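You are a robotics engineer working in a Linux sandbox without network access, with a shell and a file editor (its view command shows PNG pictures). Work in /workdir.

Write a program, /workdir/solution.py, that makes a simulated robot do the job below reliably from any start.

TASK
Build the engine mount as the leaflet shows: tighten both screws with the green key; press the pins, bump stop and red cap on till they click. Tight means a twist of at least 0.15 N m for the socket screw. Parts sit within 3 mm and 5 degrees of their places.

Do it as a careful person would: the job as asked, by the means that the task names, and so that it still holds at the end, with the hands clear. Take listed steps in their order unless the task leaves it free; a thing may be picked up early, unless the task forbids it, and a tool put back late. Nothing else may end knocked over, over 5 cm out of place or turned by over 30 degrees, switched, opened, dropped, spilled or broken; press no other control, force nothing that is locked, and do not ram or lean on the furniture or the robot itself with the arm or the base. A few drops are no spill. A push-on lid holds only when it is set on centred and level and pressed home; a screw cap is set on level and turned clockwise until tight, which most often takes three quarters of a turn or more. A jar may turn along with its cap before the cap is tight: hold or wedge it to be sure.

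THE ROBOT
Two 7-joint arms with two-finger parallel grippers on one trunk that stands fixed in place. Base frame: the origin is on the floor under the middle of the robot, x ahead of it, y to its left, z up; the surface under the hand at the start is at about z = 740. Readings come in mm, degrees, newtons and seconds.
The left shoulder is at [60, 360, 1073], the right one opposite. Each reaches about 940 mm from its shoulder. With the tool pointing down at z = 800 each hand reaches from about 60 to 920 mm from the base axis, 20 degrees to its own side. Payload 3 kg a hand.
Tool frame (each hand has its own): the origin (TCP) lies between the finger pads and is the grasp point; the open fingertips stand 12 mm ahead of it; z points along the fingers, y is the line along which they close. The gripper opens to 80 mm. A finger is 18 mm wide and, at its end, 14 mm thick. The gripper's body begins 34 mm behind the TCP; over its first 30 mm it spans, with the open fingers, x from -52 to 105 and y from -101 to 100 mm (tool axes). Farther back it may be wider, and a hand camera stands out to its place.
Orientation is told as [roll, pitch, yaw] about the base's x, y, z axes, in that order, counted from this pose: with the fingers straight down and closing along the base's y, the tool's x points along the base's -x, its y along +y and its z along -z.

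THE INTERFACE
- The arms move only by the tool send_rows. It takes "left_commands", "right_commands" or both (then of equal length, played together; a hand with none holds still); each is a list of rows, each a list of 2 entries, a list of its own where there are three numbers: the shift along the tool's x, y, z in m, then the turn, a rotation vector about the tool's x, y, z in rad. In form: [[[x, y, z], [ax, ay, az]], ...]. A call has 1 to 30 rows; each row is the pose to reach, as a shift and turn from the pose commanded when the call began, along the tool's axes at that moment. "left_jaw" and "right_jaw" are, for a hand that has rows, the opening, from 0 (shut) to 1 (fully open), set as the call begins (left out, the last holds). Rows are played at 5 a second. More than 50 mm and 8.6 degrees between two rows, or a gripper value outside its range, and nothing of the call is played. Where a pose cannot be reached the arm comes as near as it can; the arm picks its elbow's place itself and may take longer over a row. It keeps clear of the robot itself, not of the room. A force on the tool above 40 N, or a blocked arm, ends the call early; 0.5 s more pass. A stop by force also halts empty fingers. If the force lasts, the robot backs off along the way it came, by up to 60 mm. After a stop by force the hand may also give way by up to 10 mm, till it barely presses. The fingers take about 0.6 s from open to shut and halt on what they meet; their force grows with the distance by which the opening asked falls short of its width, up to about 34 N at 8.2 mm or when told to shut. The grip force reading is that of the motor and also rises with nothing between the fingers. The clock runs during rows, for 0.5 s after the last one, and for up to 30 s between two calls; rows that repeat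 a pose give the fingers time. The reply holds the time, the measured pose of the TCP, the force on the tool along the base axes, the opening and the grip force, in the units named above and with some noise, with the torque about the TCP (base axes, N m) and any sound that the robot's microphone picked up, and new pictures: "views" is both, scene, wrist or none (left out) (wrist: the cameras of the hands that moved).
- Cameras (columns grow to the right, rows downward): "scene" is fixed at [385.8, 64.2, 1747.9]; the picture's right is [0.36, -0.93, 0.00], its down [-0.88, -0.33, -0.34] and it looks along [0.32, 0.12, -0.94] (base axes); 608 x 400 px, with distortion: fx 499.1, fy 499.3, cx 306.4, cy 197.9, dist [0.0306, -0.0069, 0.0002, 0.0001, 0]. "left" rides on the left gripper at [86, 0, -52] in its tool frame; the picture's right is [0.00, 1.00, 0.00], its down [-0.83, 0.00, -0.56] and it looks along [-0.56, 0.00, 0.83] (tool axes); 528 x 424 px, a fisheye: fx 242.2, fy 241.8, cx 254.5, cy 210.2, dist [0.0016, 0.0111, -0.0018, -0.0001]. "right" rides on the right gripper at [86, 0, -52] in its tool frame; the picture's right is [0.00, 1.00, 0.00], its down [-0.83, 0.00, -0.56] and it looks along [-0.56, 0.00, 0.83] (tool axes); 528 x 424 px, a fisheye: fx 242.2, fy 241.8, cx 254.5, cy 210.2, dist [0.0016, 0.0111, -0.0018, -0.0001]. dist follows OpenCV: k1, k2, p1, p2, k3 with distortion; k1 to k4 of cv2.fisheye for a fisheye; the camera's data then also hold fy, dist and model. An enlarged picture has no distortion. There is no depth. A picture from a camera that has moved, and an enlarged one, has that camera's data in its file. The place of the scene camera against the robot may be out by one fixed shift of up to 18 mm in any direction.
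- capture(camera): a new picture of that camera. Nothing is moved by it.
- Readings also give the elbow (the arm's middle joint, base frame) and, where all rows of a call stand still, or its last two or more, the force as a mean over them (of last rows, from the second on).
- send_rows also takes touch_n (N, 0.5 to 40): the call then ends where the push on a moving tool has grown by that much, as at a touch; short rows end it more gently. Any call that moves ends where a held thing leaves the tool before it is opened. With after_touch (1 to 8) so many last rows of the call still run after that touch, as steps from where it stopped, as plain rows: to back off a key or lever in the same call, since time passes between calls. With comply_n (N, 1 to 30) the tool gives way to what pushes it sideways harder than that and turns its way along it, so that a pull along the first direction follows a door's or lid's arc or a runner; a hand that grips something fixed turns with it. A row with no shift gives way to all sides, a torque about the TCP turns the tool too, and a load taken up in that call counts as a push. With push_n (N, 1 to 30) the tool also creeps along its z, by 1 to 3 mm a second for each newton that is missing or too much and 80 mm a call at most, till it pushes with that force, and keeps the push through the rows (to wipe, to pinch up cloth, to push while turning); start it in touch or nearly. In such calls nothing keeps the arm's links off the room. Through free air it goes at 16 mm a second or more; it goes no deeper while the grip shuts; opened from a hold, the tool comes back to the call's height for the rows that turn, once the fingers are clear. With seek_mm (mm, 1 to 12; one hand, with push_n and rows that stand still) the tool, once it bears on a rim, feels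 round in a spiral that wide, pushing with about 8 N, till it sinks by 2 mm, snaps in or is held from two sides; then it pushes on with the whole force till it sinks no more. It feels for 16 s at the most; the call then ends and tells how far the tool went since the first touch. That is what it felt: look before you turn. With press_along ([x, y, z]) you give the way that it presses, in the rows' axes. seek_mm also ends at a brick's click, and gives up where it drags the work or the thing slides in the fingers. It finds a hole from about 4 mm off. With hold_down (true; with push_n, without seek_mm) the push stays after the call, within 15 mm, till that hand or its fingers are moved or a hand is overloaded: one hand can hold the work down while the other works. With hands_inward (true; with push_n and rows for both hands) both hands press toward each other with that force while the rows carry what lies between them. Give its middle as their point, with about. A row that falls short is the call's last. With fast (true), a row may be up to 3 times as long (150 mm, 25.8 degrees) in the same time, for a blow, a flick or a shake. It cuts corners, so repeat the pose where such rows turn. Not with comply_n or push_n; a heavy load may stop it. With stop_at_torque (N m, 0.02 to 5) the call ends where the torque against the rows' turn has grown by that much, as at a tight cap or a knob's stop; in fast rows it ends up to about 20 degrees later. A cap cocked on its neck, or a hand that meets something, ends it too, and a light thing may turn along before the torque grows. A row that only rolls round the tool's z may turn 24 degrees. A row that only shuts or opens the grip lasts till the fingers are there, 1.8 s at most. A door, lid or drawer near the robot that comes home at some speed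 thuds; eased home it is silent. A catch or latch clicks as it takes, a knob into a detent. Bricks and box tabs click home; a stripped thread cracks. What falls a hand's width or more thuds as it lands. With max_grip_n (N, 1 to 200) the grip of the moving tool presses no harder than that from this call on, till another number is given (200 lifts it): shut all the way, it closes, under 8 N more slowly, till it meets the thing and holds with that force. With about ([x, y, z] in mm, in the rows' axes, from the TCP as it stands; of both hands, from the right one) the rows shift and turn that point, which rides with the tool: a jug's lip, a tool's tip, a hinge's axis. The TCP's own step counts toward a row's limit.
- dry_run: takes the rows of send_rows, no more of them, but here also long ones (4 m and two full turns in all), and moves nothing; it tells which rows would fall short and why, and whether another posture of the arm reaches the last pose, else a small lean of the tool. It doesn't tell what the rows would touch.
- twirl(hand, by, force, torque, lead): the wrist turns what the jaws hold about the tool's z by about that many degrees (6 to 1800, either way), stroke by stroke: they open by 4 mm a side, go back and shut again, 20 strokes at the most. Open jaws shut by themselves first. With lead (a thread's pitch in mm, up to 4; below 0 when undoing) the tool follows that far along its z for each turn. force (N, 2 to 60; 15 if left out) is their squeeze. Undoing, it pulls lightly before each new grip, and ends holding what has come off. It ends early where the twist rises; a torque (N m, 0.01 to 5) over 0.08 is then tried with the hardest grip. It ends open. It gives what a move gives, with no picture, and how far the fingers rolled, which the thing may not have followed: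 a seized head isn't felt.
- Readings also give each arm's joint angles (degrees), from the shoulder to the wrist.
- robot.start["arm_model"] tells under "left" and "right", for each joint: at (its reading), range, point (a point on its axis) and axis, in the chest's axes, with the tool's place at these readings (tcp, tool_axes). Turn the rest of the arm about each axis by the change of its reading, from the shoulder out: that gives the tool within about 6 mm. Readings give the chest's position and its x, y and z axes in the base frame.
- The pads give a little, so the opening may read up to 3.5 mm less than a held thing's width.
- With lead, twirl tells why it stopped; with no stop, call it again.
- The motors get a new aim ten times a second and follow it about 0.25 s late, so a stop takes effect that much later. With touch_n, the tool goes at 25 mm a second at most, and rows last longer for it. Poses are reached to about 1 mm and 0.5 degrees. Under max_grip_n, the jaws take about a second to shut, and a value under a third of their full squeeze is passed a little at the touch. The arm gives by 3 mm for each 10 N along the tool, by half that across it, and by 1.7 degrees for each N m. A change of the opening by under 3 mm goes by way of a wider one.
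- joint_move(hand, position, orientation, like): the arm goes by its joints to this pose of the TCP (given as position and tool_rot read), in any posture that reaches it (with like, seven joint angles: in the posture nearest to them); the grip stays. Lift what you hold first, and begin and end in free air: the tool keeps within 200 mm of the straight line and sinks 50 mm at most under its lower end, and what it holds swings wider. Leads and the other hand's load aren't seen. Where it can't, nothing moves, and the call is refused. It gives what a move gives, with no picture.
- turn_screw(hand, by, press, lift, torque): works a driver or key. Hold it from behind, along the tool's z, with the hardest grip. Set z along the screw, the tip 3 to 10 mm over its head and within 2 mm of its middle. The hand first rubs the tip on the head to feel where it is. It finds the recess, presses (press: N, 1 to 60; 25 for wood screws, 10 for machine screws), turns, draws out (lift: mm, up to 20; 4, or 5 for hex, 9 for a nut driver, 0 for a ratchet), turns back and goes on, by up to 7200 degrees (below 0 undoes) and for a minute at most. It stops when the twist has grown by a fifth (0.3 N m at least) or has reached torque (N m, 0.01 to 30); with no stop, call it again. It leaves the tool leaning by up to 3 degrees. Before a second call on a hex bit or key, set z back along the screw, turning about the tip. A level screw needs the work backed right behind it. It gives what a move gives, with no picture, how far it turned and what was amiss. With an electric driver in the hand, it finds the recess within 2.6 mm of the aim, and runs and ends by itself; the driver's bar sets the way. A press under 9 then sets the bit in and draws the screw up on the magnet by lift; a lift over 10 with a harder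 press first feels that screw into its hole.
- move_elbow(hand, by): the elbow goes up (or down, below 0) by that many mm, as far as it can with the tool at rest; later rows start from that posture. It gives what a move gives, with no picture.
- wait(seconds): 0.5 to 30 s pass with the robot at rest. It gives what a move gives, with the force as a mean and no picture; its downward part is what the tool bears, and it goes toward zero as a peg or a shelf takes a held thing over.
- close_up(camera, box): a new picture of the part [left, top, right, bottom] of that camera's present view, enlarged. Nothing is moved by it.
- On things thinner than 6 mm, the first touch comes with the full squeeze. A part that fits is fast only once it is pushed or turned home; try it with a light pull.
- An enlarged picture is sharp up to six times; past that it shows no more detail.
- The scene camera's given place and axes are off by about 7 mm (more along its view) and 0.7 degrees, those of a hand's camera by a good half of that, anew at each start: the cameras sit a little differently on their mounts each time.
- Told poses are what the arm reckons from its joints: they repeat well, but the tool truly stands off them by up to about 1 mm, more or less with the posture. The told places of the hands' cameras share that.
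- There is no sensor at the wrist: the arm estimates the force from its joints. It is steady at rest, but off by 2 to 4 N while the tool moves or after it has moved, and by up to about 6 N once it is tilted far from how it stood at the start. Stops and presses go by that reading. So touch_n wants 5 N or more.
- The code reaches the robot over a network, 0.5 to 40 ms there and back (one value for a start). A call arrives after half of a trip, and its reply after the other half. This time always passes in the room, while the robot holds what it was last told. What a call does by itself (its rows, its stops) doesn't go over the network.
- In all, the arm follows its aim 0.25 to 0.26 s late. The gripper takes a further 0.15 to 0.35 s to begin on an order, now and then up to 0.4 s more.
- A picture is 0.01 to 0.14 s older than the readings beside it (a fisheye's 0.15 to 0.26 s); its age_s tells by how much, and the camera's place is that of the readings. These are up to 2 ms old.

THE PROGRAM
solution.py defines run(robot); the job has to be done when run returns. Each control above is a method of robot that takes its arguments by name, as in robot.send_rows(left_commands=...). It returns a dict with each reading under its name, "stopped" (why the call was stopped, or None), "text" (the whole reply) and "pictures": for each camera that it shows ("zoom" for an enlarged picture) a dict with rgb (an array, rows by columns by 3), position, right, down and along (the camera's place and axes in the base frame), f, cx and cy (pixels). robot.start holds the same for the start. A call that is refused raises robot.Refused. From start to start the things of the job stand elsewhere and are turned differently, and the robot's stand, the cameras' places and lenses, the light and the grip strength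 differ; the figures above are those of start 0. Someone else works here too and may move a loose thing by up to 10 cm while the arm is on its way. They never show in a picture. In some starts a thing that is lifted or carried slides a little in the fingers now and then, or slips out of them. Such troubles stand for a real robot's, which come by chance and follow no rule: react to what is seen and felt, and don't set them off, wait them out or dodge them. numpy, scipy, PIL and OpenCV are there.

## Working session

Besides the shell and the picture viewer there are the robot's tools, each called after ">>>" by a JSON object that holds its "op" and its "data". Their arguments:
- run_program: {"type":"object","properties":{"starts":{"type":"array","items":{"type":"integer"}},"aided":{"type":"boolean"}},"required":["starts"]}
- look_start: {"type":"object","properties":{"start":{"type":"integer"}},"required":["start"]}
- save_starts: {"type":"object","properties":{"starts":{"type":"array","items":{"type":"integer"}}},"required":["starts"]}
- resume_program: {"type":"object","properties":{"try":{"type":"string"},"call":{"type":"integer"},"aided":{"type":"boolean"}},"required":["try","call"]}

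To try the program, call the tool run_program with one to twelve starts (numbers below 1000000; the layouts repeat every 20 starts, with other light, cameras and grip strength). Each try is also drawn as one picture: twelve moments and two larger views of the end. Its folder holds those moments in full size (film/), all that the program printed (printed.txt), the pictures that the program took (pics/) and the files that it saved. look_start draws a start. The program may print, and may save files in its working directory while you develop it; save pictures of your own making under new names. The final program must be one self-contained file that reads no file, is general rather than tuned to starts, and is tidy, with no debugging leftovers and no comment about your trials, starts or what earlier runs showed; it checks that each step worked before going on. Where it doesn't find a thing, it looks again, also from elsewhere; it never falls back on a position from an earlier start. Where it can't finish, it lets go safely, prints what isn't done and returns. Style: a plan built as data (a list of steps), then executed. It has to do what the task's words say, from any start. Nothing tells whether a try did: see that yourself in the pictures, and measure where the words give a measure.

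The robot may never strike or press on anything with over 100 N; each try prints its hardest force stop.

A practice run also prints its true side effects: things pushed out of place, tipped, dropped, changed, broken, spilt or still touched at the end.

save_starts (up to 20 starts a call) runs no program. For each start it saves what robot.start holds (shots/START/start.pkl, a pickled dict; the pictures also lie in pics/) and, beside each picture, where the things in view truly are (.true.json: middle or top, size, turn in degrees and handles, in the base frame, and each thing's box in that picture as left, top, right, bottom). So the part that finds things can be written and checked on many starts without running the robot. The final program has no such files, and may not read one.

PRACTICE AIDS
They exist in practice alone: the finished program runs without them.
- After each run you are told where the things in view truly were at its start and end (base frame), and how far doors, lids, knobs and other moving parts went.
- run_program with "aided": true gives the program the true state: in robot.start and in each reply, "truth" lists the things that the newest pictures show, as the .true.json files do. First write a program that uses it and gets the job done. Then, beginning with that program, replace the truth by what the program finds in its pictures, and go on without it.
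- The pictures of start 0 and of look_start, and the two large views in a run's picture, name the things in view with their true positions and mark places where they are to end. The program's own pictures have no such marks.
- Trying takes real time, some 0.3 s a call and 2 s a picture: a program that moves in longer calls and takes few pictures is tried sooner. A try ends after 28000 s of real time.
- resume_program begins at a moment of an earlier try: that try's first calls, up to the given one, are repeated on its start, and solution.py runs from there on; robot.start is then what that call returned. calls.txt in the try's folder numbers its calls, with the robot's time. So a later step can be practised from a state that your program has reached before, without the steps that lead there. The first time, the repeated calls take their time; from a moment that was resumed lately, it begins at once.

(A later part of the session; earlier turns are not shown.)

```bash
cd /workdir; cat src/10_geometry.py src/20_pictures.py
```

```text
import contextlib
import itertools
from dataclasses import dataclass, field, replace
from functools import cached_property

import cv2
import numpy as np
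from scipy import ndimage
from scipy.optimize import least_squares
from scipy.spatial.transform import Rotation

UP = np.array([0.0, 0.0, 1.0])
CUBE = np.array(list(itertools.product((-1.0, 1.0), repeat=3)))
TABLE = 740.0
SHOULDER = {"left": np.array([60.0, 360.0, 1073.0]), "right": np.array([60.0, -360.0, 1073.0])}


class Trouble(Exception):
    """A step did not work out."""


# ---------------------------------------------------------------- geometry

def unit(v):
    return v / np.linalg.norm(v, axis=-1, keepdims=True)


def dot(a, b):
    return (a * b).sum(-1)


def wrap(angle, period=360.0):
    return (angle + period / 2) % period - period / 2


def bearing(v):
    return np.degrees(np.arctan2(v[..., 1], v[..., 0]))


def spin(degrees):
    """The rotation about the vertical."""
    return Rotation.from_euler("z", degrees, degrees=True).as_matrix()


def turned(rotvec):
    return Rotation.from_rotvec(rotvec, degrees=True).as_matrix()


def rotation_vector(matrix):
    return Rotation.from_matrix(matrix).as_rotvec(degrees=True)


def at_height(point, z):
    return np.array([point[0], point[1], z], float)


@dataclass
class Pose:
    position: np.ndarray
    axes: np.ndarray = field(default_factory=lambda: np.eye(3))

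    def outward(self, points):
        return self.position + np.asarray(points, float) @ self.axes.T

    def inward(self, points):
        return (np.asarray(points, float) - self.position) @ self.axes

    def carrying(self, inner):
        """A pose given in this frame, in the frame around it."""
        return Pose(self.outward(inner.position), self.axes @ inner.axes)

    def relative(self, outer):
        """A pose given in the frame around this one, in this frame."""
        return Pose(self.inward(outer.position), self.axes.T @ outer.axes)

    def changed(self, change):
        return self.carrying(Pose(change[:3], turned(change[3:])))

    def spun(self, degrees):
        return Pose(self.position, self.axes @ spin(degrees))

    def at(self, point):
        """The pose of a point of this frame."""
        return Pose(self.outward(point), self.axes)

    @property
    def yaw(self):
        return float(bearing(self.axes[:, 0]))

    @property
    def tilt(self):
        return float(np.degrees(np.arccos(np.clip(self.axes[2, 2], -1, 1))))


def tool_axes(heading, lean):
    """Tool axes (columns) with level jaws: the camera lies toward the heading, and the fingers lean that way."""
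    heading, lean = np.broadcast_arrays(np.radians(heading), np.radians(lean))
    way = np.stack([np.cos(heading), np.sin(heading), np.zeros_like(heading)], -1)
    cos, sin = np.cos(lean)[..., None], np.sin(lean)[..., None]
    x, z = way * cos + UP * sin, way * sin - UP * cos
    return np.stack([x, np.cross(z, x), z], -1)


def posture(side, tcp, heading, lean):
    """The wrist's distance from the shoulder and the joint angles, with the elbow at its highest."""
    upper, fore, wrist_offset, tool_length = 326.6, 392.8, 88.0, 207.0
    tcp, heading = np.asarray(tcp, float), np.asarray(heading, float)
    if side == "left":
        tcp, heading = tcp * [1, -1, 1], 360 - heading
    axes = tool_axes(heading, lean)
    x, z = axes[..., 0], axes[..., 2]
    flange = tcp - SHOULDER["right"] - tool_length * z
    forearm, out = unit(flange * [1, 1, 0]) + 0.3 * UP, 0.0
    for _ in range(12):
        out = unit(out + 2 * (forearm - dot(forearm, z)[..., None] * z))
        wrist = flange - wrist_offset * out
        span = np.linalg.norm(wrist, axis=-1)
        radial, rise = unit(wrist * [1, 1, 0]), np.arcsin(wrist[..., 2] / span)
        at_wrist = np.arccos(np.clip((span ** 2 + fore ** 2 - upper ** 2) / (2 * span * fore), -1, 1))
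        slope = rise - at_wrist - np.radians(12.1)
        forearm = radial * np.cos(slope)[..., None] + UP * np.sin(slope)[..., None]
    at_shoulder = np.arccos(np.clip((span ** 2 + upper ** 2 - fore ** 2) / (2 * span * upper), -1, 1))
    elbow_axis, wrist_axis = np.cross(UP, radial), np.cross(out, z)
    q1 = bearing(radial)
    q2 = 75.4 - np.degrees(rise + at_shoulder)
    q4 = 90 - np.degrees(slope) - q2
    q5 = np.degrees(np.arctan2(dot(np.cross(elbow_axis, wrist_axis), forearm), dot(elbow_axis, wrist_axis)))
    q6 = np.degrees(np.arctan2(dot(forearm, out), dot(forearm, z)))
    q7 = np.degrees(np.arctan2(dot(np.cross(x, out), z), -dot(out, x)))
    q7 = q1 + 180 - heading + wrap(q7 - (q1 + 180 - heading))
    return span, np.stack([q1, q2, 0 * q1, q4, q5, q6, q7], -1)


def ease(side, tcp, heading, lean):
    """How well the arm takes a pose: below 0 not at all, from 2 on with room to spare."""
    span, q = posture(side, tcp, heading, lean)
    roll = q[..., 0] + 180 - (heading if side == "right" else 360 - heading)
    elbow_out = np.minimum.reduce([(roll + 222) / 10, (lean - 10) / 10 + 0 * roll, np.full_like(span, 0.9)])
    return np.minimum.reduce([(714 - span) / 8, (q[..., 5] - 2) / 10, np.maximum((q[..., 6] + 205) / 10, elbow_out),
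                              (115 - q[..., 6]) / 10, (130 - np.abs(q[..., 4])) / 20, np.full_like(span, 3.0)])


def route(side, start, goal, loaded):
    """The easiest sweep about the shoulder between two (x, y, z, heading, lean); a loaded hand keeps its lean."""
    def polar(stance):
        offset = stance[:3] - SHOULDER[side]
        return np.array([np.hypot(*offset[:2]), bearing(offset), stance[2], stance[3] - bearing(offset), stance[4]])

    first, last = polar(np.asarray(start, float)), polar(np.asarray(goal, float))
    corners = [np.linspace(first, last, 4)]
    for reach in (first[0], last[0], *range(560, 830, 30)):
        for lean in (first[4], last[4]) + (() if loaded else (0, 10, -10)):
            corners.append(np.linspace(first, last, 4))
            corners[-1][1:3, 0], corners[-1][1:3, 3], corners[-1][1:3, 4] = reach, (first[3], last[3]), lean
    corners = np.array(corners)
    shares = np.linspace(0, 1, 13)[1:, None]
    paths = np.concatenate([corners[:, [i]] + shares * (corners[:, [i + 1]] - corners[:, [i]]) for i in range(3)], 1)
    reach, angle, z, heading, lean = np.moveaxis(paths, -1, 0)
    x, y = SHOULDER[side][:2, None, None] + reach * [np.cos(np.radians(angle)), np.sin(np.radians(angle))]
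    eases = np.minimum(ease(side, np.stack([x, y, z], -1), heading + angle, lean), 1.5)
    detour = np.abs(np.diff(corners, axis=1)).sum(1) @ [0.0005, 0, 0, 0, 0.002]
    best = int(np.argmax(eases.min(1) + 0.3 * eases.mean(1) - detour))
    return np.stack([x, y, z, heading + angle, lean], -1)[best]


# ---------------------------------------------------------------- pictures

# The logarithms of red and of blue over green, less those of the table top.
PALETTE = {"table": (0, 0), "grey": (0.11, 0.10), "yellow": (0.28, -0.4), "red": (1.1, 0), "orange": (1.05, -0.65),
           "green": (-0.65, -0.4), "blue": (-0.7, 0.95)}


def tint(rgb):
    levels = np.log(cv2.GaussianBlur(rgb, (0, 0), 1.2) + 6)
    return levels[..., [0, 2]] - levels[..., [1]]


class Picture:
    """A picture with its camera.

    mount corrects the camera's told place (a shift and a turn in its own axes); blocks are boxes that hide things;
    table_tint is how this camera renders the table top.
    """

    def __init__(self, data, mount=(0, 0, 0, 0, 0, 0), blocks=(), table_tint=None):
        self.data, self.blocks, self.table_tint, self.gradients = data, list(blocks), table_tint, {}
        self.rgb = np.asarray(data["rgb"], np.float32)
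        told = np.column_stack([data["right"], data["down"], data["along"]])
        self.position = np.asarray(data["position"], float) + told @ mount[:3]
        self.axes = told @ turned(mount[3:])

    def project(self, points):
        data = self.data
        local = (np.asarray(points, float) - self.position) @ self.axes
        if data.get("model") == "fisheye":
            off_axis = np.hypot(local[..., 0], local[..., 1]) + 1e-9
            angle = np.arctan2(off_axis, local[..., 2])
            bent = angle * (1 + sum(k * angle ** (2 * i + 2) for i, k in enumerate(data["dist"])))
            flat = local[..., :2] * (bent / off_axis)[..., None]
        else:
            flat = local[..., :2] / np.maximum(local[..., 2:], 1e-3)
        return flat * [data["f"], data.get("fy", data["f"])] + [data["cx"], data["cy"]]

    def covers(self, pixels, border=2):
        rows, columns = self.rgb.shape[:2]
        return np.all((pixels >= border) & (pixels <= [columns - 1 - border, rows - 1 - border]), axis=-1)

    def sees(self, points, blocks=()):
        seen = self.covers(self.project(points), 4)
        for pose, low, high in [*self.blocks, *blocks]:
            eye = pose.inward(self.position)
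            way = (pose.inward(points[seen]) - eye + 1e-9).T
            first, second = (low - eye)[:, None] / way, (high - eye)[:, None] / way
            enters, leaves = np.minimum(first, second).max(0), np.maximum(first, second).min(0)
            seen[seen] = ~((enters < leaves) & (enters < 1) & (leaves > 0))
        return seen

    def sample(self, pixels, image=None):
        """The image's values at these pixels (rows by columns by 2)."""
        image = self.rgb if image is None else image
        return cv2.remap(image, pixels.astype(np.float32), None, cv2.INTER_LINEAR, borderMode=cv2.BORDER_REPLICATE)

    @cached_property
    def colours(self):
        """For each pixel, the number of the nearest colour in the palette."""
        shades = np.array(list(PALETTE.values()), np.float32)
        return (((tint(self.rgb) - self.table_tint)[..., None, :] - shades) ** 2).sum(-1).argmin(-1)

    def shows(self, colour, points):
        """How much of that colour the picture has at these points (rows by columns by 3)."""
        return self.sample(self.project(points), np.float32(self.colours == list(PALETTE).index(colour)))

    def contrast(self, pixels, normals, signs, blur):
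        """The step across each edge point, in grey levels; a sign tells on which side it must be brighter."""
        blur = round(max(blur, 0.8) * 4) / 4
        if blur not in self.gradients:
            soft = cv2.GaussianBlur(self.rgb, (0, 0), blur)
            self.gradients[blur] = [cv2.Sobel(soft, -1, *order) * blur * 2.5 / 8 for order in ((1, 0), (0, 1))]
        by_column, by_row = (self.sample(pixels, image) for image in self.gradients[blur])
        across = by_column * normals[..., :1] + by_row * normals[..., 1:]
        along = by_row * normals[..., :1] - by_column * normals[..., 1:]
        step = np.where(signs == 0, np.sqrt((across ** 2).mean(-1)), signs * across.mean(-1))
        return np.maximum(step - 0.5 * np.sqrt((along ** 2).mean(-1)), 0)


# ---------------------------------------------------------------- fitting edge models to pictures
# A shape is a function of the eye's place that gives its visible edge points: rows of (point, tangent, sign).
# Outlines run anticlockwise as seen; sign +1 means brighter outside, -1 brighter inside, 0 either.

def circle(centre, radius, sign=0, toward=None, spread=90):
    """A level circle, or the arc of it that lies toward a point."""
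    middle, spread = (0, 180) if toward is None else (bearing(toward - np.asarray(centre, float)), spread)
    count = max(6, int((24 + 3 * radius) * spread / 180))
    angle = np.radians(middle + spread * (2 * np.arange(count) + 1 - count) / count)
    cos, sin, zero = np.cos(angle), np.sin(angle), np.zeros(count)
    return np.column_stack([centre + radius * np.stack([cos, sin, zero], 1), -sin, cos, zero, zero + sign])


def line(start, end, sign=0, pitch=2.0):
    start, end = np.asarray(start, float), np.asarray(end, float)
    count = max(3, int(np.linalg.norm(end - start) / pitch))
    points = start + (end - start) * ((np.arange(count) + 0.5) / count)[:, None]
    return np.column_stack([points, np.tile([*unit(end - start), sign], (count, 1))])


def rectangle(low, high, z, sign=0, pitch=2.0):
    corners = [(low[0], low[1], z), (high[0], low[1], z), (high[0], high[1], z), (low[0], high[1], z)]
    return np.vstack([line(a, b, sign, pitch) for a, b in zip(corners, corners[1:] + corners[:1])])


def outline(profile, eye, sign=0, pitch=1.0):
    """The silhouette of a convex turned body, given by the (radius, height) corners of its profile."""
    angle = np.linspace(0, 2 * np.pi, 72, endpoint=False)
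    rims = [np.column_stack([r * np.cos(angle), r * np.sin(angle), 0 * angle + z]) for r, z in profile]
    return silhouette(np.vstack(rims), eye, sign, pitch)


def silhouette(points, eye, sign=0, pitch=1.0):
    """The silhouette of the convex body round these points."""
    toward = unit(eye - points.mean(0))
    right = unit(np.cross(UP, toward) + [1e-6, 0, 0])
    flat = (points - eye) @ np.column_stack([right, np.cross(toward, right)]) / ((eye - points) @ toward)[:, None]
    hull = points[cv2.convexHull(flat.astype(np.float32), returnPoints=False).ravel()]
    hull = np.vstack([hull, hull[:1]])
    steps = np.diff(hull, axis=0)
    run = np.concatenate([[0], np.cumsum(np.linalg.norm(steps - np.outer(steps @ toward, toward), axis=1))])
    ticks = np.arange(pitch / 2, run[-1], pitch)
    return np.column_stack([*(np.interp(ticks, run, column) for column in hull.T),
                            unit(steps[np.searchsorted(run, ticks) - 1]), 0 * ticks + sign])


def behind_cylinder(edges, eye, radius, low, high, centre=(0, 0)):
    """Which edge points an upright cylinder hides."""
    shares = np.linspace(0.003, 0.45, 60)[:, None, None]
    on_the_way = edges[:, :3] + (eye - edges[:, :3]) * shares
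    inside = np.linalg.norm(on_the_way[..., :2] - centre, axis=-1) < radius
    return (inside & (on_the_way[..., 2] > low) & (on_the_way[..., 2] < high)).any(0)


def placed(shape, pose):
    """A shape that has this pose in the frame in which it is fitted."""
    def moved(eye):
        edges = shape(pose.inward(eye))
        return np.column_stack([pose.outward(edges[:, :3]), edges[:, 3:6] @ pose.axes.T, edges[:, 6]])

    return moved


def edge_pixels(picture, pose, edges):
    pixels = picture.project(pose.outward(edges[:, :3]))
    tangents = unit(picture.project(pose.outward(edges[:, :3] + 0.01 * edges[:, 3:6])) - pixels)
    return pixels, tangents[:, ::-1] * [-1, 1]


def visible_edges(shape, picture, pose):
    edges = shape(pose.inward(picture.position))
    return edges[picture.sees(pose.outward(edges[:, :3]))]


def pixel_size(picture, point):
    """Millimetres to a pixel at this point."""
    return 1 / np.linalg.norm(picture.project(point + picture.axes[:, 0]) - picture.project(point))


def search(shape, picture, poses, shifts, step=1.0):
    """The best of these poses, each shifted by these vectors."""
    blur = 0.6 * step / pixel_size(picture, poses[0].position)
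    best = (0.0, poses[len(poses) // 2])
    for trial in poses:
        edges = visible_edges(shape, picture, trial)
        if len(edges) < 8:
            continue
        normals = edge_pixels(picture, trial, edges)[1]
        pixels = picture.project(trial.outward(edges[:, :3]) + shifts[:, None])
        contrast = picture.contrast(pixels, normals, edges[:, 6], blur)
        scores = (contrast / (contrast + 12)).mean(1)
        if scores.max() > best[0]:
            best = (scores.max(), Pose(trial.position + shifts[scores.argmax()], trial.axes))
    return best[1]


def grid(ranges, step, axes=np.eye(3)):
    """Shifts within these ranges along these axes."""
    ticks = [np.arange(-int(reach / step), int(reach / step) + 1) * step for reach in ranges]
    return np.stack(np.meshgrid(*ticks), -1).reshape(-1, 3) @ axes.T


def nearest_edges(picture, pose, edges, reach):
    """Where each edge point shows in the picture, its normal there, and how clear it is (0 to 1)."""
    pixels, normals = edge_pixels(picture, pose, edges)
    offsets = np.arange(-np.ceil(reach) - 1, np.ceil(reach) + 1.1, 0.5)
    contrast = picture.contrast(pixels[:, None] + normals[:, None] * offsets[:, None], normals[:, None],
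                                edges[:, 6:], 1.0)
    before, here, after = contrast[:, :-2], contrast[:, 1:-1], contrast[:, 2:]
    worth = np.where((here > before) & (here >= after), here / (here + 25), 0) / (1 + (offsets[1:-1] / reach) ** 2)
    row, peak = np.arange(len(edges)), worth.argmax(1)
    before, here, after = before[row, peak], here[row, peak], after[row, peak]
    offset = offsets[1:-1][peak] + 0.25 * (after - before) / np.maximum(2 * here - before - after, 1e-3)
    clarity = np.where(worth[row, peak] > 0, here ** 2 / (here ** 2 + 8 ** 2), 0)
    return pixels + normals * offset[:, None], normals, clarity


def agreement(shape, picture, pose, tolerance=0.5):
    """The share of a shape's edge points that show within so many mm of their places."""
    edges = visible_edges(shape, picture, pose)
    if len(edges) < 8:
        return 0.0
    return nearest_edges(picture, pose, edges, max(tolerance / pixel_size(picture, pose.position), 1.5))[2].mean()


def refine(shape, pictures, pose, doubt, reach=1.0, prior=None):
    """Draws a pose onto the edges near it.

    doubt is how far it may lie from the prior (mm along, degrees about the prior's axes). Gives the pose and the
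    share of its edge points that the pictures confirm.
    """
    prior, doubt = prior or pose, np.maximum(doubt, 1e-3)
    change = np.concatenate([prior.inward(pose.position), rotation_vector(prior.axes.T @ pose.axes)])
    confirmed = 0.0
    for share in (1, 1, 0.6, 0.4, 0.3, 0.3):
        pose = prior.changed(change)
        normal, pull, hits = np.diag(doubt ** -2.0), -change * doubt ** -2.0, []
        for picture in pictures:
            edges = visible_edges(shape, picture, pose)
            if len(edges) < 8:
                continue
            window = max(share * reach / pixel_size(picture, pose.position), 1.5)
            found, normals, clarity = nearest_edges(picture, pose, edges, window)
            pixels = picture.project(pose.outward(edges[:, :3]))
            slopes = np.column_stack([
                dot(picture.project(prior.changed(change + nudge).outward(edges[:, :3])) - pixels, normals) / 0.01
                for nudge in 0.01 * np.eye(6)])
            gaps = dot(found - pixels, normals)
            weights = clarity / (1 + (2 * gaps / window) ** 2) ** 2
            normal += slopes.T @ (slopes * weights[:, None])
            pull += slopes.T @ (gaps * weights)
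            hits.append(clarity * (np.abs(gaps) < 0.7 * window))
        if not hits:
            return pose, 0.0
        change, confirmed = change + np.linalg.solve(normal, pull), np.concatenate(hits).mean()
    return prior.changed(change), confirmed
```

```bash
cd /workdir; cat src/30_shapes.py src/40_hand.py
```

```text
# ---------------------------------------------------------------- the things
# Each thing has its origin in the middle of the face that it rests on; x runs across a long thing, y along it.

POSTS = np.array([[0, 45, 0], [0, -45, 0]], float)
POST_TOP = 72.0
BOLTS = np.array([[x, y, 13.3] for x in (-43, 43) for y in (-106, 106)], float)
TRAY_HOLES = np.array([[x, y, 16] for x in (-24, 24) for y in (-44, 0, 44)], float)
PIN_HOLES = np.array([[-53, 48, 13], [-53, -48, 13]], float)
STOP_HOLE = np.array([-53, 16, 13], float)
STUD = np.array([-53, -18, 13], float)
STAND_TOP = 28.0
HANDLE = 86.0
SOCKET_DEPTH = 5.5
THREAD_PITCH = 1.25


def round_shape(radius, sign=0):
    return lambda eye: circle((0, 0, 0), radius, sign)


def fixture_shape(eye):
    return np.vstack([circle(bolt, 2.2, 1) for bolt in BOLTS])


def finger_shape(eye):
    """The faces of the shut fingers' pads that the hand's camera sees, in the tool's frame."""
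    return np.vstack([line((8.8, -8.25, -4), (8.8, -8.25, 9), pitch=0.5), line((8.8, 8.25, -4), (8.8, 8.25, 9), pitch=0.5)])


def tray_shape(eye):
    return rectangle((-40, -60), (40, 60), 16)


def stand_shape(eye):
    return rectangle((-16, -16), (16, 16), STAND_TOP, pitch=1.0)


def post_shape(eye):
    return np.vstack([circle((0, 0, 0), 6.0), circle((0, 0, 0), 4.25)])


def stud_shape(eye):
    return circle((0, 0, 0), 3.5)


def ring_shape(eye):
    return np.vstack([outline([(18.6, 0), (19.7, 1), (19.7, 8.6), (18.4, 10)], eye, 1), circle((0, 0, 10), 8.3)])


def bush_shape(eye):
    rim = outline([(13.1, 0), (14, 0.9), (14, 31.1), (13.1, 32)], eye, pitch=1.5)
    return np.vstack([circle((0, 0, 32), 12.7, 1), circle((0, 0, 32), 9.2, -1), rim[rim[:, 2] < 30]])


def arm_shape(eye):
    deck = [line((-71, -60, 13), (-22, -60, 13)), line((-22, 60, 13), (-71, 60, 13)), line((-71, 60, 13), (-71, -60, 13))]
    deck = np.vstack(deck + [circle(hole, 5.1) for hole in (*PIN_HOLES, STOP_HOLE)])
    for post in POSTS:
        deck = deck[~behind_cylinder(deck, eye, 22.5, 0, 32, post[:2])]
    return np.vstack([deck] + [circle(post + 32 * UP, radius) for post in POSTS for radius in (16, 21)])


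def plate_shape(eye):
    corners = np.array(list(itertools.product((-19, 19), (-66, 66), (0, 5))), float)
    return np.vstack([silhouette(corners, eye, pitch=2.0)] + [circle(post + 5 * UP, 5.2) for post in POSTS])


def pegged(profile, length, eye, sign, pitch):
    """The silhouette of a turned body with a peg under it."""
    radius = profile[0][0]
    body, peg = outline(profile, eye, sign, pitch), outline([(3.3, -length), (4, 0.7 - length), (4, 0)], eye, sign, pitch)
    return np.vstack([body[~behind_cylinder(body, 2 * body[:, :3] - eye, 4, -length, 0)],
                      peg[~behind_cylinder(peg, eye, radius + 0.2, -0.2, 8)]])


def hole_shape(eye):
    return np.vstack([circle((0, 0, 0), 5.2), circle((0, 0, -1), 4.2)])


def bore_shape(eye):
    """A post's bore, as it shows through the plate's hole."""
    return circle((0, 0, -5.7), 3.55)


def screw_shape(eye):
    edges = pegged([(6.4, 0), (6.4, 7.6), (6.0, 8)], 12, eye, 1, 0.5)
    edges[np.abs(edges[:, 2] - 0.5) < 0.6, 6] = 0
    return np.vstack([edges, circle((0, 0, 7.8), 6.2, 0, eye, 60), circle((0, 0, 8), 3.7, 1),
                      circle((0, 0, 8), 3.7, 1, eye, 60)])


def head_shape(eye):
    edges = screw_shape(eye)
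    return edges[edges[:, 2] >= 0]


def pin_shape(eye):
    return np.vstack([pegged([(6.5, 0), (6.5, 12.7), (3, 19)], 10, eye, 0, 0.7), circle((0, 0, 19), 3.0)])


def stop_shape(eye):
    return pegged([(13, 0), (13, 10.5), (9, 18.7), (5, 20.8)], 10, eye, 0, 1.0)


def cap_shape(eye):
    return outline([(7, 0), (7.5, 0.5), (7.5, 18.2), (5, 21)], eye, 0, 0.7)


def handle_shape(eye):
    """The key's handle, about its middle."""
    rounding = 5.4 * unit(np.array(list(itertools.product((-1, 0, 1), repeat=3))) + 1e-9)
    return silhouette((CUBE[:, None] * [3.6, 29.25, 4.6] + rounding).reshape(-1, 3), eye, 0, 1.5)


def shaft_outline(eye, pitch):
    """The key's shaft, which hangs from the middle of the handle."""
    corners = [(radius * np.sin(angle), radius * np.cos(angle), z - HANDLE) for angle in np.radians(range(0, 360, 60))
               for radius, z in ((2.9, 0), (3.35, 0.6), (3.35, HANDLE))]
    return silhouette(np.array(corners), eye, 1, pitch)


def tip_shape(eye):
    edges = shaft_outline(eye, 0.3)
    return edges[edges[:, 2] < 5 - HANDLE]


def key_shape(eye):
    eye = eye - HANDLE * UP
    shaft = shaft_outline(eye, 0.7)
    shaft = shaft[~behind_cylinder(shaft, eye, 14, -10, 10) & (shaft[:, 2] < -12)]
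    return np.vstack([handle_shape(eye), shaft]) + [0, 0, HANDLE, 0, 0, 0, 0]


@dataclass
class Body:
    """An upright prism: a rectangle of these half sizes, grown by a radius. Its top's colour helps to find it."""
    top: float
    half: tuple = (0, 0)
    radius: float = 0
    centre: tuple = (0, 0)
    colour: str = None
    hole: float = 0
    low: float = 0

    def distance(self, points):
        beyond = np.abs(points[..., :2] - self.centre) - self.half
        return np.linalg.norm(np.maximum(beyond, 0), axis=-1) + np.minimum(beyond.max(-1), 0) - self.radius


@dataclass(frozen=True)
class Grip:
    """A way to hold a thing, in its frame.

    width is the gap between the fingers, tip the height of their ends, turn the hand's heading and place the TCP's.
    """
    width: float
    tip: float
    turn: float = 0
    drawback: float = 0
    place: tuple = (0, 0)
    leans: range = range(-10, 50, 5)

    def point(self, lean):
        """Where the TCP is."""
        return at_height(self.place, self.tip + 12 * np.cos(np.radians(lean)) + 8.8 * abs(np.sin(np.radians(lean))))


@dataclass(eq=False)
class Kind:
    """period is the turn after which it looks the same (0 if it is round); peg is how far it reaches below its origin."""
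    name: str
    shape: object
    bodies: list
    period: int = 0
    grips: tuple = ()
    peg: float = 0

    @property
    def height(self):
        return max(body.top for body in self.bodies)

    @property
    def radius(self):
        return max(np.linalg.norm(np.abs(body.centre) + body.half) + body.radius for body in self.bodies)


FIXTURE = Kind("fixture", fixture_shape, [
    Body(12, (52, 115)), Body(20, (42, 85)), Body(20, (22, 97)),
    *(Body(12, (4, 112), centre=(x, 0), colour="blue") for x in (-47, 47)),
    *(Body(12, (48, 7), centre=(0, y), colour="blue") for y in (-106, 106)),
    *(Body(POST_TOP, radius=7, centre=post[:2]) for post in POSTS)], 180)
TRAY = Kind("tray", tray_shape, [Body(16, (40, 60), colour="grey"), Body(6, (12, 82))], 180)
STAND = Kind("key stand", stand_shape, [Body(STAND_TOP, (16, 16)), Body(6, (12, 38))], 180)
KEY = Kind("key", key_shape, [Body(96, (6, 32), 3, colour="green", low=76), Body(76, radius=3.5)], 180,
           tuple(Grip(70, 71.7, turn, leans=range(-40, -15, 5)) for turn in (0, 180)))
RING = Kind("ring", ring_shape, [Body(10, radius=20, colour="grey", hole=8)], 0, (Grip(40, 2), Grip(40, 4.5, 0, 0.3)))
BUSH = Kind("bush", bush_shape, [Body(32, radius=14, colour="grey", hole=7)], 0, (Grip(28, 14), Grip(28, 22, 0, 0.3)))
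ARM = Kind("cast arm", arm_shape, [
    *(Body(32, radius=22, centre=post[:2], colour="grey", hole=15) for post in POSTS), Body(28, (10, 24)),
    Body(13, (24.5, 60), centre=(-46.5, 0), colour="grey"), Body(13, (12, 30), centre=(-20, 0)),
    Body(29, radius=4, centre=STUD[:2])], 360, (
    *(Grip(20, 15.5, turn, leans=range(-10, 40, 5)) for turn in (90, 270)),
    # Round an eye the hand reaches farther; one fingertip rests on the deck, so that the arm can't sag.
    *(Grip(44, 13.1, 45 * way, 0.35, (-4.6, -49.6 * way), range(20, 40, 5)) for way in (1, -1))))
PLATE = Kind("plate", plate_shape, [Body(5, (19, 66), colour="yellow"), Body(17, (7, 20))], 180,
             (Grip(40, 7), Grip(14, 7, 90), Grip(40, 7, 180), Grip(14, 7, 270)))
SCREW = Kind("screw", screw_shape, [Body(8, radius=6.5)], 0, (Grip(13, 1),), 12)
PIN = Kind("pin", pin_shape, [Body(19, radius=6.5)], 0, (Grip(13, 3),), 10)
STOP = Kind("bump stop", stop_shape, [Body(15, radius=13, colour="orange"), Body(21, radius=9)], 0, (Grip(26, 2),), 10)
CAP = Kind("cap", cap_shape, [Body(15, radius=7.5, colour="red"), Body(21, radius=7.5)], 0,
           (Grip(15, 6), Grip(15, 11, 0, 0.3)))


@dataclass(eq=False)
class Thing:
    kind: Kind
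    pose: Pose

    def clearance(self, points):
        """How far these points keep from it; a gap above it counts threefold."""
        local = self.pose.inward(points)
        return np.min([np.maximum(body.distance(local), 3 * (local[..., 2] - body.top))
                       for body in self.kind.bodies], axis=0)

    def blocks(self, margin=0.0):
        """Its bodies as boxes."""
        spans = [(body, np.add(body.half, body.radius + margin)) for body in self.kind.bodies]
        return [(self.pose, np.append(body.centre - span, body.low - margin), np.append(body.centre + span, body.top + margin))
                for body, span in spans]

    def rim(self):
        """Points round the tops of its bodies."""
        ways = np.array([spin(angle)[:2, 0] for angle in range(5, 360, 15)])
        return self.pose.outward([[*(body.centre + np.sign(way) * body.half + body.radius * way), body.top]
                                  for body in self.kind.bodies for way in ways])

    def frame(self, margin):
        """The corners of the box round it."""
        return np.vstack([pose.outward(list(itertools.product(*zip(low, high)))) for pose, low, high in self.blocks(margin)])


# ---------------------------------------------------------------- the hands

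class Hand:
    """One arm with its gripper and camera.

    aim is the commanded TCP; load is the thing in the fingers, hold the grip on it and held its pose in the tool's frame.
    """

    def __init__(self, robot, side):
        self.robot, self.side, self.reply = robot, side, robot.start
        self.aim, self.aim_axes = self.tcp, self.axes
        self.heading = self.lean = None
        self.read_attitude(180)
        self.mount, self.finger_offset, self.table_tint = np.zeros(6), np.zeros(3), None
        self.load = self.hold = self.held = None
        self.sounds, self.asides = [], [0, 12, -12]
        first = Picture(robot.start["pictures"][side])
        self.lens = first.data
        self.camera_place = (first.position - self.tcp) @ self.axes
        self.camera_axes = self.axes.T @ first.axes

    def reading(self, name):
        return np.array(self.reply[f"{self.side}_{name}"], float)

    @property
    def tcp(self):
        return self.reading("position")

    @property
    def axes(self):
        return Rotation.from_euler("xyz", self.reading("tool_rot"), degrees=True).as_matrix() @ np.diag([-1.0, 1, -1])

    @property
    def tool(self):
        return Pose(self.tcp, self.axes)

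    @property
    def stance(self):
        return np.array([*self.aim, self.heading, self.lean])

    @property
    def width(self):
        return float(self.reading("width"))

    @property
    def force(self):
        return self.reading("contact_force")

    @property
    def load_pose(self):
        return self.tool.carrying(self.held)

    @property
    def upright_lean(self):
        """The lean at which the held thing is upright."""
        return np.degrees(np.arctan2(self.held.axes[0, 2], -self.held.axes[2, 2]))

    def holds(self):
        return self.load is not None and abs(self.width - self.hold.width + 1) < 4

    def tcp_for(self, position, heading=None, lean=None):
        """The TCP at which the held thing is at this place."""
        axes = self.axes if heading is None else tool_axes(heading, self.lean if lean is None else lean)
        return position - axes @ self.held.position

    def play(self, poses, opening=None, **options):
        """Sends (tcp, axes) as rows; tells whether something stopped them."""
        for first in range(0, len(poses), 30):
            batch = poses[first:first + 30]
            rows = [[((tcp - self.aim) @ self.aim_axes / 1000).tolist(),
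                     np.radians(rotation_vector(self.aim_axes.T @ axes)).tolist()] for tcp, axes in batch]
            call = {f"{self.side}_commands": rows, **options}
            if opening is not None:
                call[f"{self.side}_jaw"] = float(np.clip(opening / 80, 0, 1))
            self.reply = self.robot.send_rows(**call)
            self.sounds.append(self.reply.get("heard") or "")
            if self.reply["stopped"]:
                self.take_up(batch)
                return True
            self.aim, self.aim_axes = batch[-1]
        return False

    def take_up(self, poses):
        """Reckons the commanded pose after these rows were stopped."""
        if "on the row's line" in self.reply["stopped"]:
            poses = [(self.aim, self.aim_axes), *poses]
            shares = np.linspace(0, 1, 21)
            between = [(tcp + share * (next_tcp - tcp), axes @ turned(share * rotation_vector(axes.T @ next_axes)))
                       for (tcp, axes), (next_tcp, next_axes) in zip(poses, poses[1:]) for share in shares]
            tcp, axes = self.tcp, self.axes
            self.aim, self.aim_axes = min(between, key=lambda pose: np.linalg.norm(pose[0] - tcp)
                                          + 2 * np.linalg.norm(rotation_vector(pose[1].T @ axes)))
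        else:
            self.aim, self.aim_axes = self.tcp, self.axes

    def recentre(self):
        """In free air: draws the reckoned command toward the measured pose, so that errors don't add up."""
        share = np.clip(np.linalg.norm(self.tcp - self.aim) / 2, 0.4, 1)
        self.aim = self.aim + share * (self.tcp - self.aim)
        self.aim_axes = self.aim_axes @ turned(share * rotation_vector(self.aim_axes.T @ self.axes))

    def follow(self, path, step=40.0, turn=7.0, rest=1, **options):
        """Goes along a path of (x, y, z, heading, lean) at so many mm and degrees a row."""
        path = np.vstack([self.stance, path])
        gaps = np.diff(path, axis=0)
        rows = np.maximum(np.linalg.norm(gaps[:, :3], axis=1) / step, np.linalg.norm(gaps[:, 3:], axis=1) / turn)
        clock = np.concatenate([[0], np.cumsum(rows + 1e-6)])
        ticks = np.linspace(0, clock[-1], int(np.ceil(clock[-1])) + 1)
        points = np.column_stack([np.interp(ticks, clock, column) for column in path.T])
        axes = tool_axes(points[:, 3], points[:, 4])
        slant = rotation_vector(self.aim_axes.T @ axes[0])
        levelling = np.linspace(0, 1, 1 + int(np.ceil((np.linalg.norm(slant) - 0.5) / 6)))[1:]
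        poses = [(self.aim, self.aim_axes @ turned(share * slant)) for share in levelling] + list(zip(points[1:, :3], axes[1:]))
        stopped = self.play(poses + poses[-1:] * rest, **options)
        self.heading, self.lean = path[-1, 3:]
        if stopped:
            apart = np.linalg.norm(points[:, :3] - self.tcp, axis=1) + 100 * np.linalg.norm(axes - self.axes, axis=(1, 2))
            self.read_attitude(points[apart.argmin(), 3])
        return stopped

    def read_attitude(self, near):
        """Sets heading and lean by the commanded axes, counting whole turns from a heading near it."""
        self.heading = near + wrap(bearing(self.aim_axes[:, 0]) - near)
        self.lean = np.degrees(np.arcsin(self.aim_axes[2, 0]))

    def untangle(self, tcp):
        """Goes by the joints to a place, pointing down, in the posture that the arm had at the start."""
        self.reply = self.robot.joint_move(hand=self.side, position=tcp.tolist(), orientation=[0, 0, 0],
                                           like=list(self.robot.start[f"{self.side}_joint angles"]))
        self.aim, self.aim_axes = self.tcp, self.axes
        self.read_attitude(180)

    def move(self, tcp, heading=None, lean=None, **options):
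        heading = self.heading if heading is None else heading
        lean = self.lean if lean is None else lean
        return self.follow([[*tcp, heading, lean]], **options)

    def grip(self, opening, rows=4, **options):
        self.play([(self.aim, self.aim_axes)] * rows, opening=opening, **options)

    def turn_load(self, places, headings, **options):
        """Turns the held thing about the vertical through a place, or through one for each heading."""
        places = np.broadcast_to(places, (len(headings), 3))
        return self.follow([[*self.tcp_for(place, heading), heading, self.lean] for place, heading in zip(places, headings)],
                           **options)

    def lower(self, position, force, straight=False, step=2.5):
        """Lowers the held thing to a place, or straight down to its height, till it meets this force."""
        tcp = self.tcp_for(position)
        path = [at_height(self.tcp, tcp[2])] if straight else [at_height(tcp, self.aim[2]), tcp]
        touched = self.follow([[*point, self.heading, self.lean] for point in path], step, touch_n=force)
        note("lowered", touched, self.load_pose.position - position, hand=self)
        if not self.holds():
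            raise Trouble(f"the {self.load.kind.name} slipped out of the fingers")
        return touched

    def feel_in(self, force, reach=3):
        """Presses down and feels round for the way in; if there is none, goes back to where it began."""
        start = self.tcp
        self.play([(self.aim, self.aim_axes)] * 3, push_n=force, seek_mm=reach, press_along=(-UP @ self.aim_axes).tolist())
        self.aim, self.aim_axes = self.tcp, self.axes
        note("felt", self.tcp - start, hand=self, text=True)
        if self.tcp[2] > start[2] - 0.8 and np.linalg.norm(self.tcp - start) > 2:
            self.follow([[*(place + UP), self.heading, self.lean] for place in (self.tcp, start)], step=3)

    def look(self, points, blocks=()):
        """An enlarged picture of the hand's camera that holds these points, once the arm has settled."""
        self.reply = self.robot.wait(seconds=0.8)
        lens = dict(self.lens, position=self.tcp + self.axes @ self.camera_place)
        lens["right"], lens["down"], lens["along"] = (self.axes @ self.camera_axes).T
        pixels = Picture(lens, self.mount).project(points).reshape(-1, 2)
        size = np.array(self.lens["rgb"].shape[1::-1])
        middle = (pixels.min(0) + pixels.max(0)) / 2
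        half = np.maximum(np.ptp(pixels, axis=0) / 2, 30)
        low, high = np.clip(middle - half, 0, size - 30), np.clip(middle + half, 30, size)
        reply = self.robot.close_up(camera=self.side, box=[int(v) for v in (*low, *high)])
        data = dict(reply["pictures"]["zoom"], position=lens["position"])
        return Picture(data, self.mount, [*self.blocks(), *blocks], self.table_tint)

    def blocks(self):
        """The fingers and the palm as boxes, a little enlarged."""
        tool, half = self.tool.at(self.finger_offset), self.width / 2
        boxes = [((-10, half - 1.2, -7), (10, half + 15, 12.5)), ((-11.5, half + 7, -34), (11.5, half + 26, -5)),
                 ((-20, 0, -100), (20, 103, -32))]
        return [(tool, *np.sort(np.array(box) * [1, way, 1], axis=0)) for box in boxes for way in (1, -1)]


class Sighting:
    """A picture of the thing in a hand, and the poses that it may have there, about the middle of the grip."""

    def __init__(self, hand, hiding=()):
        kind = hand.load.kind
        self.hand, self.picture = hand, hand.look(Thing(kind, hand.load_pose).frame(9), hiding)
        self.pivot = Pose(hand.load_pose.outward([*hand.hold.place, (hand.hold.tip + kind.height) / 2]), spin(hand.heading))
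        self.inner = self.pivot.relative(hand.load_pose)
        self.shape = placed(kind.shape, self.inner)
        self.turns = [self.pivot.spun(turn) for turn in (np.arange(-3, 3.1, 0.75) if kind is ARM else (0,))]
        self.looseness = np.array([0.5, 3, 1]) * (kind.period > 0)

    def fit(self, poses, shifts, step, doubt, prior):
        pose = search(self.shape, self.picture, poses, shifts, step)
        pose, _ = refine(self.shape, [self.picture], pose, doubt, 1.0, prior)
        return pose, agreement(self.shape, self.picture, pose)

    def shifted(self, reach):
        return self.fit(self.turns, grid([reach, 1.2, 0], 0.2, self.pivot.axes), 0.45, [2, 1, 0, *self.looseness], self.pivot)

    def sunk(self):
        shifts = grid([0, 0.8, 5], 0.2, self.pivot.axes) - 3 * UP
        return self.fit(self.turns, shifts, 0.45, [0, 1, 3, *self.looseness], self.pivot)

    def swung(self):
        swings = [self.pivot.changed(np.array([0, 0, 0, 0, angle, 0])) for angle in range(-32, 33, 4)]
        return self.fit(swings, grid([7, 0.8, 7], 0.8, self.pivot.axes), 1.0, [2, 1, 2, *np.maximum(self.looseness, [0, 4, 0])], None)

    def accept(self, pose):
        self.hand.held = self.hand.tool.relative(pose.carrying(self.inner))
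```

```bash
cd /workdir; cat src/45_plan.py src/50_survey.py
```

```text
# ---------------------------------------------------------------- choosing how to hold things

HEADINGS = np.arange(-90.0, 480.0, 10.0)


def hand_points(opening):
    """Points on the hand's underside, in the tool's frame."""
    half = opening / 2
    finger = [(x, half + y, z) for x in (-8.8, -4.4, 0, 4.4, 8.8) for z, back in ((12, 14), (3, 14.5), (-6, 15))
              for y in np.linspace(0, back, 4)]
    finger += [(x, half + y, z) for x in (-10, -5, 0, 5, 10) for y, z in ((18, -11), (22, -17), (26, -22))]
    palm = [(x, y, z) for x, z in ((0, -34), (9, -34), (19, -34), (25, -42), (31, -50), (32, -65), (32, -85))
            for y in np.arange(2, 104, 5)]
    box = [(x, y, z) for x, z in ((-28, -41), (-36, -41), (-44, -41), (-53, -41), (-53, -55), (-53, -70), (-53, -85))
           for y in (2, 8, 14, 21)]
    camera = [(x, y, z) for x, z in ((42, -62), (54, -60), (66, -57), (76, -52), (87, -46), (97, -56), (106, -68))
              for y in (3, 9, 16)]
    wrist = [(55 * np.cos(angle), 55 * np.sin(angle), z) for angle in np.linspace(0.1, 3.0, 12) for z in (-100, -130)]
    one_side = np.array(finger + palm + [(-x, y, z) for x, y, z in palm if x] + box + camera + wrist)
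    return np.vstack([one_side, one_side * [1, -1, 1]])


def travel_height(kind, grip, lean):
    """The TCP's height at which a held thing passes over all others."""
    return TABLE + 110 + max(grip.point(lean)[2] + kind.peg, 30)


@dataclass
class Bench:
    """What stands on the table: known things, the heights of anything else, and where the bare table shows."""
    things: list
    clutter: np.ndarray = None
    bare: np.ndarray = None

    def clearance(self, points, without=()):
        """How far these points keep from everything; a gap above something counts threefold."""
        room = 3 * (points[..., 2] - TABLE - self.clutter[cell_of(points)])
        for thing in self.things:
            if thing not in without:
                near = ((np.linalg.norm(points[..., :2] - thing.pose.position[:2], axis=-1) < thing.kind.radius + 15)
                        & (points[..., 2] < thing.pose.position[2] + thing.kind.height + 5))
                room[near] = np.minimum(room[near], thing.clearance(points[near]))
        return room

    def hiding(self, point, without=()):
        """The boxes of the things near a point, which may hide it."""
        return [block for thing in self.things for block in thing.blocks(-0.5)
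                if thing not in without and np.linalg.norm((thing.pose.position - point)[:2]) < thing.kind.radius + 110]

    def free_spots(self, thing, near):
        """Places on the bare table with room for a thing, well apart; those nearest to a point come first."""
        room = CELL * ndimage.distance_transform_edt(self.bare)[::8, ::8]
        cells = CELLS[::8, ::8]
        for other in self.things:
            if other is not thing:
                room = np.minimum(room, other.clearance(cells) - 12)
        cells = cells[(room > thing.kind.radius + 15) & (cells[..., 0] > 590) & (cells[..., 0] < 860)]
        while len(cells):
            spot = cells[np.linalg.norm((cells - near)[:, :2], axis=1).argmin()]
            cells = cells[np.linalg.norm(cells - spot, axis=1) > 45]
            for turn in range(0, max(thing.kind.period, 1), 60):
                yield Pose(spot, spin(thing.pose.yaw + turn))


@dataclass
class Stance:
    """A way to hold a thing at a place, and its worth: from 0 (barely possible) to 1 (with room to spare)."""
    side: str
    lean: float
    grip: Grip
    heading: float
    worth: float


def rate(bench, side, thing, tcps, headings, lean, opening, without=(), sweep=0):
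    """The worth of each heading for a hand that holds a thing from these TCPs and then turns clockwise by sweep."""
    tcps = np.broadcast_to(tcps, (len(headings), 3))
    rise = np.linspace(0, TABLE + 110 + thing.kind.peg - thing.pose.position[2], 3).clip(0)[:, None, None] * UP
    turns = np.linspace(0, sweep, 1 + sweep // 15)
    comfort = np.min([ease(side, tcps + rise, headings - turn, lean) for turn in turns], axis=(0, 1))
    within = (comfort > 0.2) & (tcps[:, 1] * np.sign(SHOULDER[side][1]) > -260)
    room = np.zeros(len(headings))
    if within.any():
        points = np.concatenate([hand_points(opening - 6 * (turn < sweep))
                                 @ tool_axes(headings[within] - turn, lean).transpose(0, 2, 1)
                                 for turn in turns], axis=1) + tcps[within, None]
        room[within] = bench.clearance(points, without).min(1)
    merits = np.minimum([(comfort - 0.2) / 1.6, (room - 1.5) / 4.5], 1)
    worth = 0.65 * merits.min(0) + 0.26 * merits.mean(0) + 0.02 * comfort + 0.002 * np.minimum(room, 15)
    return np.where(merits.min(0) > 0, worth, 0)


def stances(bench, thing, play, without=(), period=360, sweep=0):
    """For each hand, lean and grip, the best heading to hold a thing where it is, with so much play a finger."""
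    best = {}
    for side, grip, lean in ((side, grip, lean) for side in SHOULDER for grip in thing.kind.grips for lean in grip.leans):
        headings = thing.pose.yaw + grip.turn + period * np.arange(-4, 5) if thing.kind.period else HEADINGS
        worths = rate(bench, side, thing, thing.pose.outward(grip.point(lean)), headings, lean, grip.width + 2 * play,
                      without, sweep)
        if worths.max() > 0:
            best[side, lean, grip] = Stance(side, lean, grip, headings[worths.argmax()], worths.max())
    return best


def ways_to_take(bench, thing, without=()):
    return stances(bench, thing, 4, [thing, *without])


@dataclass
class Transfer:
    """A thing's way to a goal, with one hand, lean and grip."""
    worth: float = -1
    thing: Thing = None
    goal: Pose = None
    pick: Stance = None
    place: Stance = None


def best_transfer(thing, goal, picks, places):
    pairs = [(picks[key], places[key]) for key in picks if key in places]
    transfers = [Transfer(min(pick.worth, place.worth) + 0.2 * (pick.worth + place.worth) - 0.006 * abs(pick.lean - 20)
                          - pick.grip.drawback, thing, goal, pick, place) for pick, place in pairs]
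    return max(transfers, key=lambda transfer: transfer.worth, default=Transfer())


def best_stopover(bench, thing, picks, spots, onward=None):
    """The best transfer of a thing to one of these spots; onward are the stances to which it has to go from there."""
    best = Transfer()
    for spot in itertools.islice(spots, 30 if picks else 0):
        there = ways_to_take(bench, Thing(thing.kind, spot), [thing])
        transfer = best_transfer(thing, spot, picks, there)
        enough = min(0.8, max(pick.worth for pick in picks.values()) - 0.1)
        if onward is not None:
            transfer.worth = min(transfer.worth, best_transfer(thing, spot, there, onward).worth)
            enough = min(enough, max(place.worth for place in onward.values()) - 0.1)
        best = max(best, transfer, key=lambda transfer: transfer.worth)
        if best.worth > enough:
            break
    return best


def stroke_range(side, tcp, lean):
    """The headings between which a hand turns freely at this place, at most 135 degrees apart."""
    headings = np.arange(-90.0, 480.0, 3.0)
    comfort = np.minimum(ease(side, tcp, headings, lean), ease(side, tcp + 18 * UP, headings, lean))
    for count in range(46, 23, -1):
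        least = np.lib.stride_tricks.sliding_window_view(comfort, count).min(1)
        if least.max() > 0.8:
            break
    return headings[least.argmax()], headings[least.argmax() + count - 1], least.max()


# ---------------------------------------------------------------- finding things on the table

CELL = 1.5
CELLS = np.stack(np.meshgrid(np.arange(530, 1010, CELL), np.arange(-690, 690, CELL), [TABLE], indexing="ij"), -1)[:, :, 0]


def cell_of(points):
    """Row and column of the table's cell under each point."""
    index = np.round((points[..., :2] - CELLS[0, 0, :2]) / CELL).astype(int)
    return tuple(np.moveaxis(np.clip(index, 0, np.array(CELLS.shape[:2]) - 1), -1, 0))


def colour_map(pictures, colour, height):
    """For each cell, the share of the pictures that show this colour at this height above it."""
    points = CELLS + height * UP
    seen = [picture.sees(points) for picture in pictures]
    shown = sum(picture.shows(colour, points) * mask for picture, mask in zip(pictures, seen))
    return np.float32(shown / np.maximum(sum(seen), 1))


def candidates(kind, pictures, least, base=0.0):
    """Poses at which the pictures have the colours of this kind, with other colours round it; the best first."""
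    reach = int((kind.radius + 10) / CELL)
    offsets = CELL * np.stack(np.mgrid[-reach:reach + 1, -reach:reach + 1], -1)
    layers = {}
    for body in kind.bodies:
        if body.colour:
            layers.setdefault((body.colour, base + body.top), []).append(body)
    maps = {layer: colour_map(pictures, *layer) for layer in layers}
    best, best_yaw = np.zeros(CELLS.shape[:2]), np.zeros(CELLS.shape[:2])
    for yaw in range(0, max(kind.period, 1), 5):
        local = offsets @ spin(yaw)[:2, :2]
        gap = np.min([body.distance(local) for body in kind.bodies], axis=0)
        score = 0
        for layer, bodies in layers.items():
            inside = np.any([(body.distance(local) < -0.5) & (np.linalg.norm(local - body.centre, axis=-1) >= body.hole)
                             for body in bodies], axis=0)
            around = (gap > 2) & (np.min([body.distance(local) for body in bodies], axis=0) < 8)
            score += cv2.filter2D(maps[layer], -1, inside / inside.sum() - around / around.sum()) / len(layers)
        best_yaw[score > best] = yaw
        best = np.maximum(best, score)
    while best.max() > least:
        cell = np.unravel_index(best.argmax(), best.shape)
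        yield Pose(CELLS[cell] + base * UP, spin(wrap(best_yaw[cell], kind.period or 360))), best[cell]
        best[np.linalg.norm(CELLS - CELLS[cell], axis=-1) < max(kind.radius, 15)] = 0


def fit_standing(kind, pictures, pose, reach=3.0):
    """The pose of an upright thing near this one, at the same height, and the share of its edges that show."""
    pictures = sorted(pictures, key=lambda picture: (not picture.sees(pose.position[None])[0],
                                                     np.linalg.norm(picture.position - pose.position)))
    turns = np.arange(-7.5, 7.6, 1.5) if kind.period else (0,)
    step = max(0.6, pixel_size(pictures[0], pose.position))
    pose = search(kind.shape, pictures[0], [pose.spun(turn) for turn in turns], grid([reach, reach, 0], step), 1.3 * step)
    return refine(kind.shape, pictures[:None if kind.period else 2], pose, [3, 3, 0, 0, 0, 3 if kind.period else 0], 2 * step)


def fit_leaning(kind, picture, pose):
    """The pose of a thing that stands in a hole here and may lean in it, and the share of its edges that show."""
    leans = [pose.changed(np.array([0, 0, 0, *lean])) for lean in grid([18, 18, 0], 2) if np.linalg.norm(lean) < 19]
    pose = search(kind.shape, picture, leans, grid([2, 2, 0], 1, pose.axes), 1.5)
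    pose = search(kind.shape, picture, [pose.spun(turn) for turn in range(-12, 13, 2)], grid([2, 2, 1], 0.5, pose.axes), 0.8)
    return refine(kind.shape, [picture], pose, [2, 2, 0.5, 2, 2, 3], 1.5)


def fit_hanging_key(picture, pose, heading):
    """The key's pose between the fingers, where it sinks and swings, and the share of its tip's edges that show."""
    pose = search(handle_shape, picture, [pose.at(HANDLE * UP)], grid([0.5, 0, 4], 0.25, spin(heading)) - 2 * UP, 0.5)
    pose, _ = refine(handle_shape, [picture], pose, [0, 0, 2, 0, 0, 0])
    swings = [pose.changed(np.array([0, 0, 0, roll, swing, 0]))
              for swing in np.arange(-20, 20, 0.4) for roll in (-1.2, -0.6, 0, 0.6, 1.2)]
    pose = search(tip_shape, picture, swings, np.zeros((1, 3)), 0.3)
    pose, share = refine(tip_shape, [picture], pose, [0, 0, 0, 1, 1, 0], 0.6)
    return pose.at(-HANDLE * UP), share


def socket_turn(picture, top):
    """The bearing of a corner of the hexagon socket at this place, from the directions of the edges in it."""
    offsets = grid([3.6, 3.6, 0], 0.08).reshape(91, 91, 3)
    by_y, by_x = np.gradient(cv2.GaussianBlur(picture.sample(picture.project(top + offsets)).mean(-1), (0, 0), 1.3))
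    slopes = (by_x + 1j * by_y)[np.linalg.norm(offsets, axis=-1) < 3.3]
    return np.angle(-(np.abs(slopes) ** 2 * np.exp(6j * np.angle(slopes))).sum(), deg=True) / 6


def clutter_map(pictures, things):
    """Heights of what stands on the table besides these things, and where the bare table shows.

    Its height is not known: it counts as 50 mm high, or as a board that leans back if it runs out of view.
    """
    blocks = [block for thing in things for block in thing.blocks(4)]
    seen = [picture.sees(CELLS, blocks) for picture in pictures]
    bare = np.any([mask & (picture.shows("table", CELLS) > 0.5) for picture, mask in zip(pictures, seen)], axis=0)
    taken = ndimage.binary_opening(np.any(seen, axis=0) & ~bare, iterations=2)
    taken &= np.logical_or.accumulate(ndimage.binary_opening(bare, iterations=5), axis=0)
    board = np.logical_and.accumulate(~ndimage.binary_opening(bare, iterations=3)[::-1], axis=0)[::-1]
    board &= np.logical_or.accumulate(board & taken, axis=0)
    heights = np.where(board, 1.7 * CELL * np.cumsum(board, axis=0), 50 * taken)
    return ndimage.maximum_filter(heights, 5), bare


def fit_camera(pictures, fixture):
    """The correction of a camera's mount with which the fixture's bolts agree in all its pictures."""
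    marks = []
    for picture in pictures:
        if picture.sees(fixture.outward(BOLTS)).all():
            poses = [fixture.spun(turn) for turn in np.arange(-9, 9.1, 1.5)]
            pose = search(fixture_shape, picture, poses, grid([21, 21, 4.5], 1.5) * [1, 1, 2], 1.5)
            for bolt in BOLTS:
                head = search(round_shape(2.2, 1), picture, [pose.at(bolt)], grid([4, 4, 0], 0.5), 0.7)
                head, share = refine(round_shape(2.2, 1), [picture], head, [2, 2, 0, 0, 0, 0], 0.8)
                if share > 0.7:
                    marks.append((dict(picture.data, rgb=[]), bolt, picture.project(head.position)))
    if len(marks) < 14:
        raise Trouble("the fixture's bolts don't show")

    def misses(guess):
        pose = fixture.changed(np.array([*guess[6:8], 0, 0, 0, guess[8]]))
        gaps = [Picture(data, guess[:6]).project(pose.outward(bolt)) - pixel for data, bolt, pixel in marks]
        return np.concatenate([*gaps, 0.5 * guess[3:6]])

    best = least_squares(misses, np.zeros(9), loss="cauchy", f_scale=0.7)
    note("camera", len(marks), best.x, np.median(np.abs(best.fun)))
    return best.x[:6]
```

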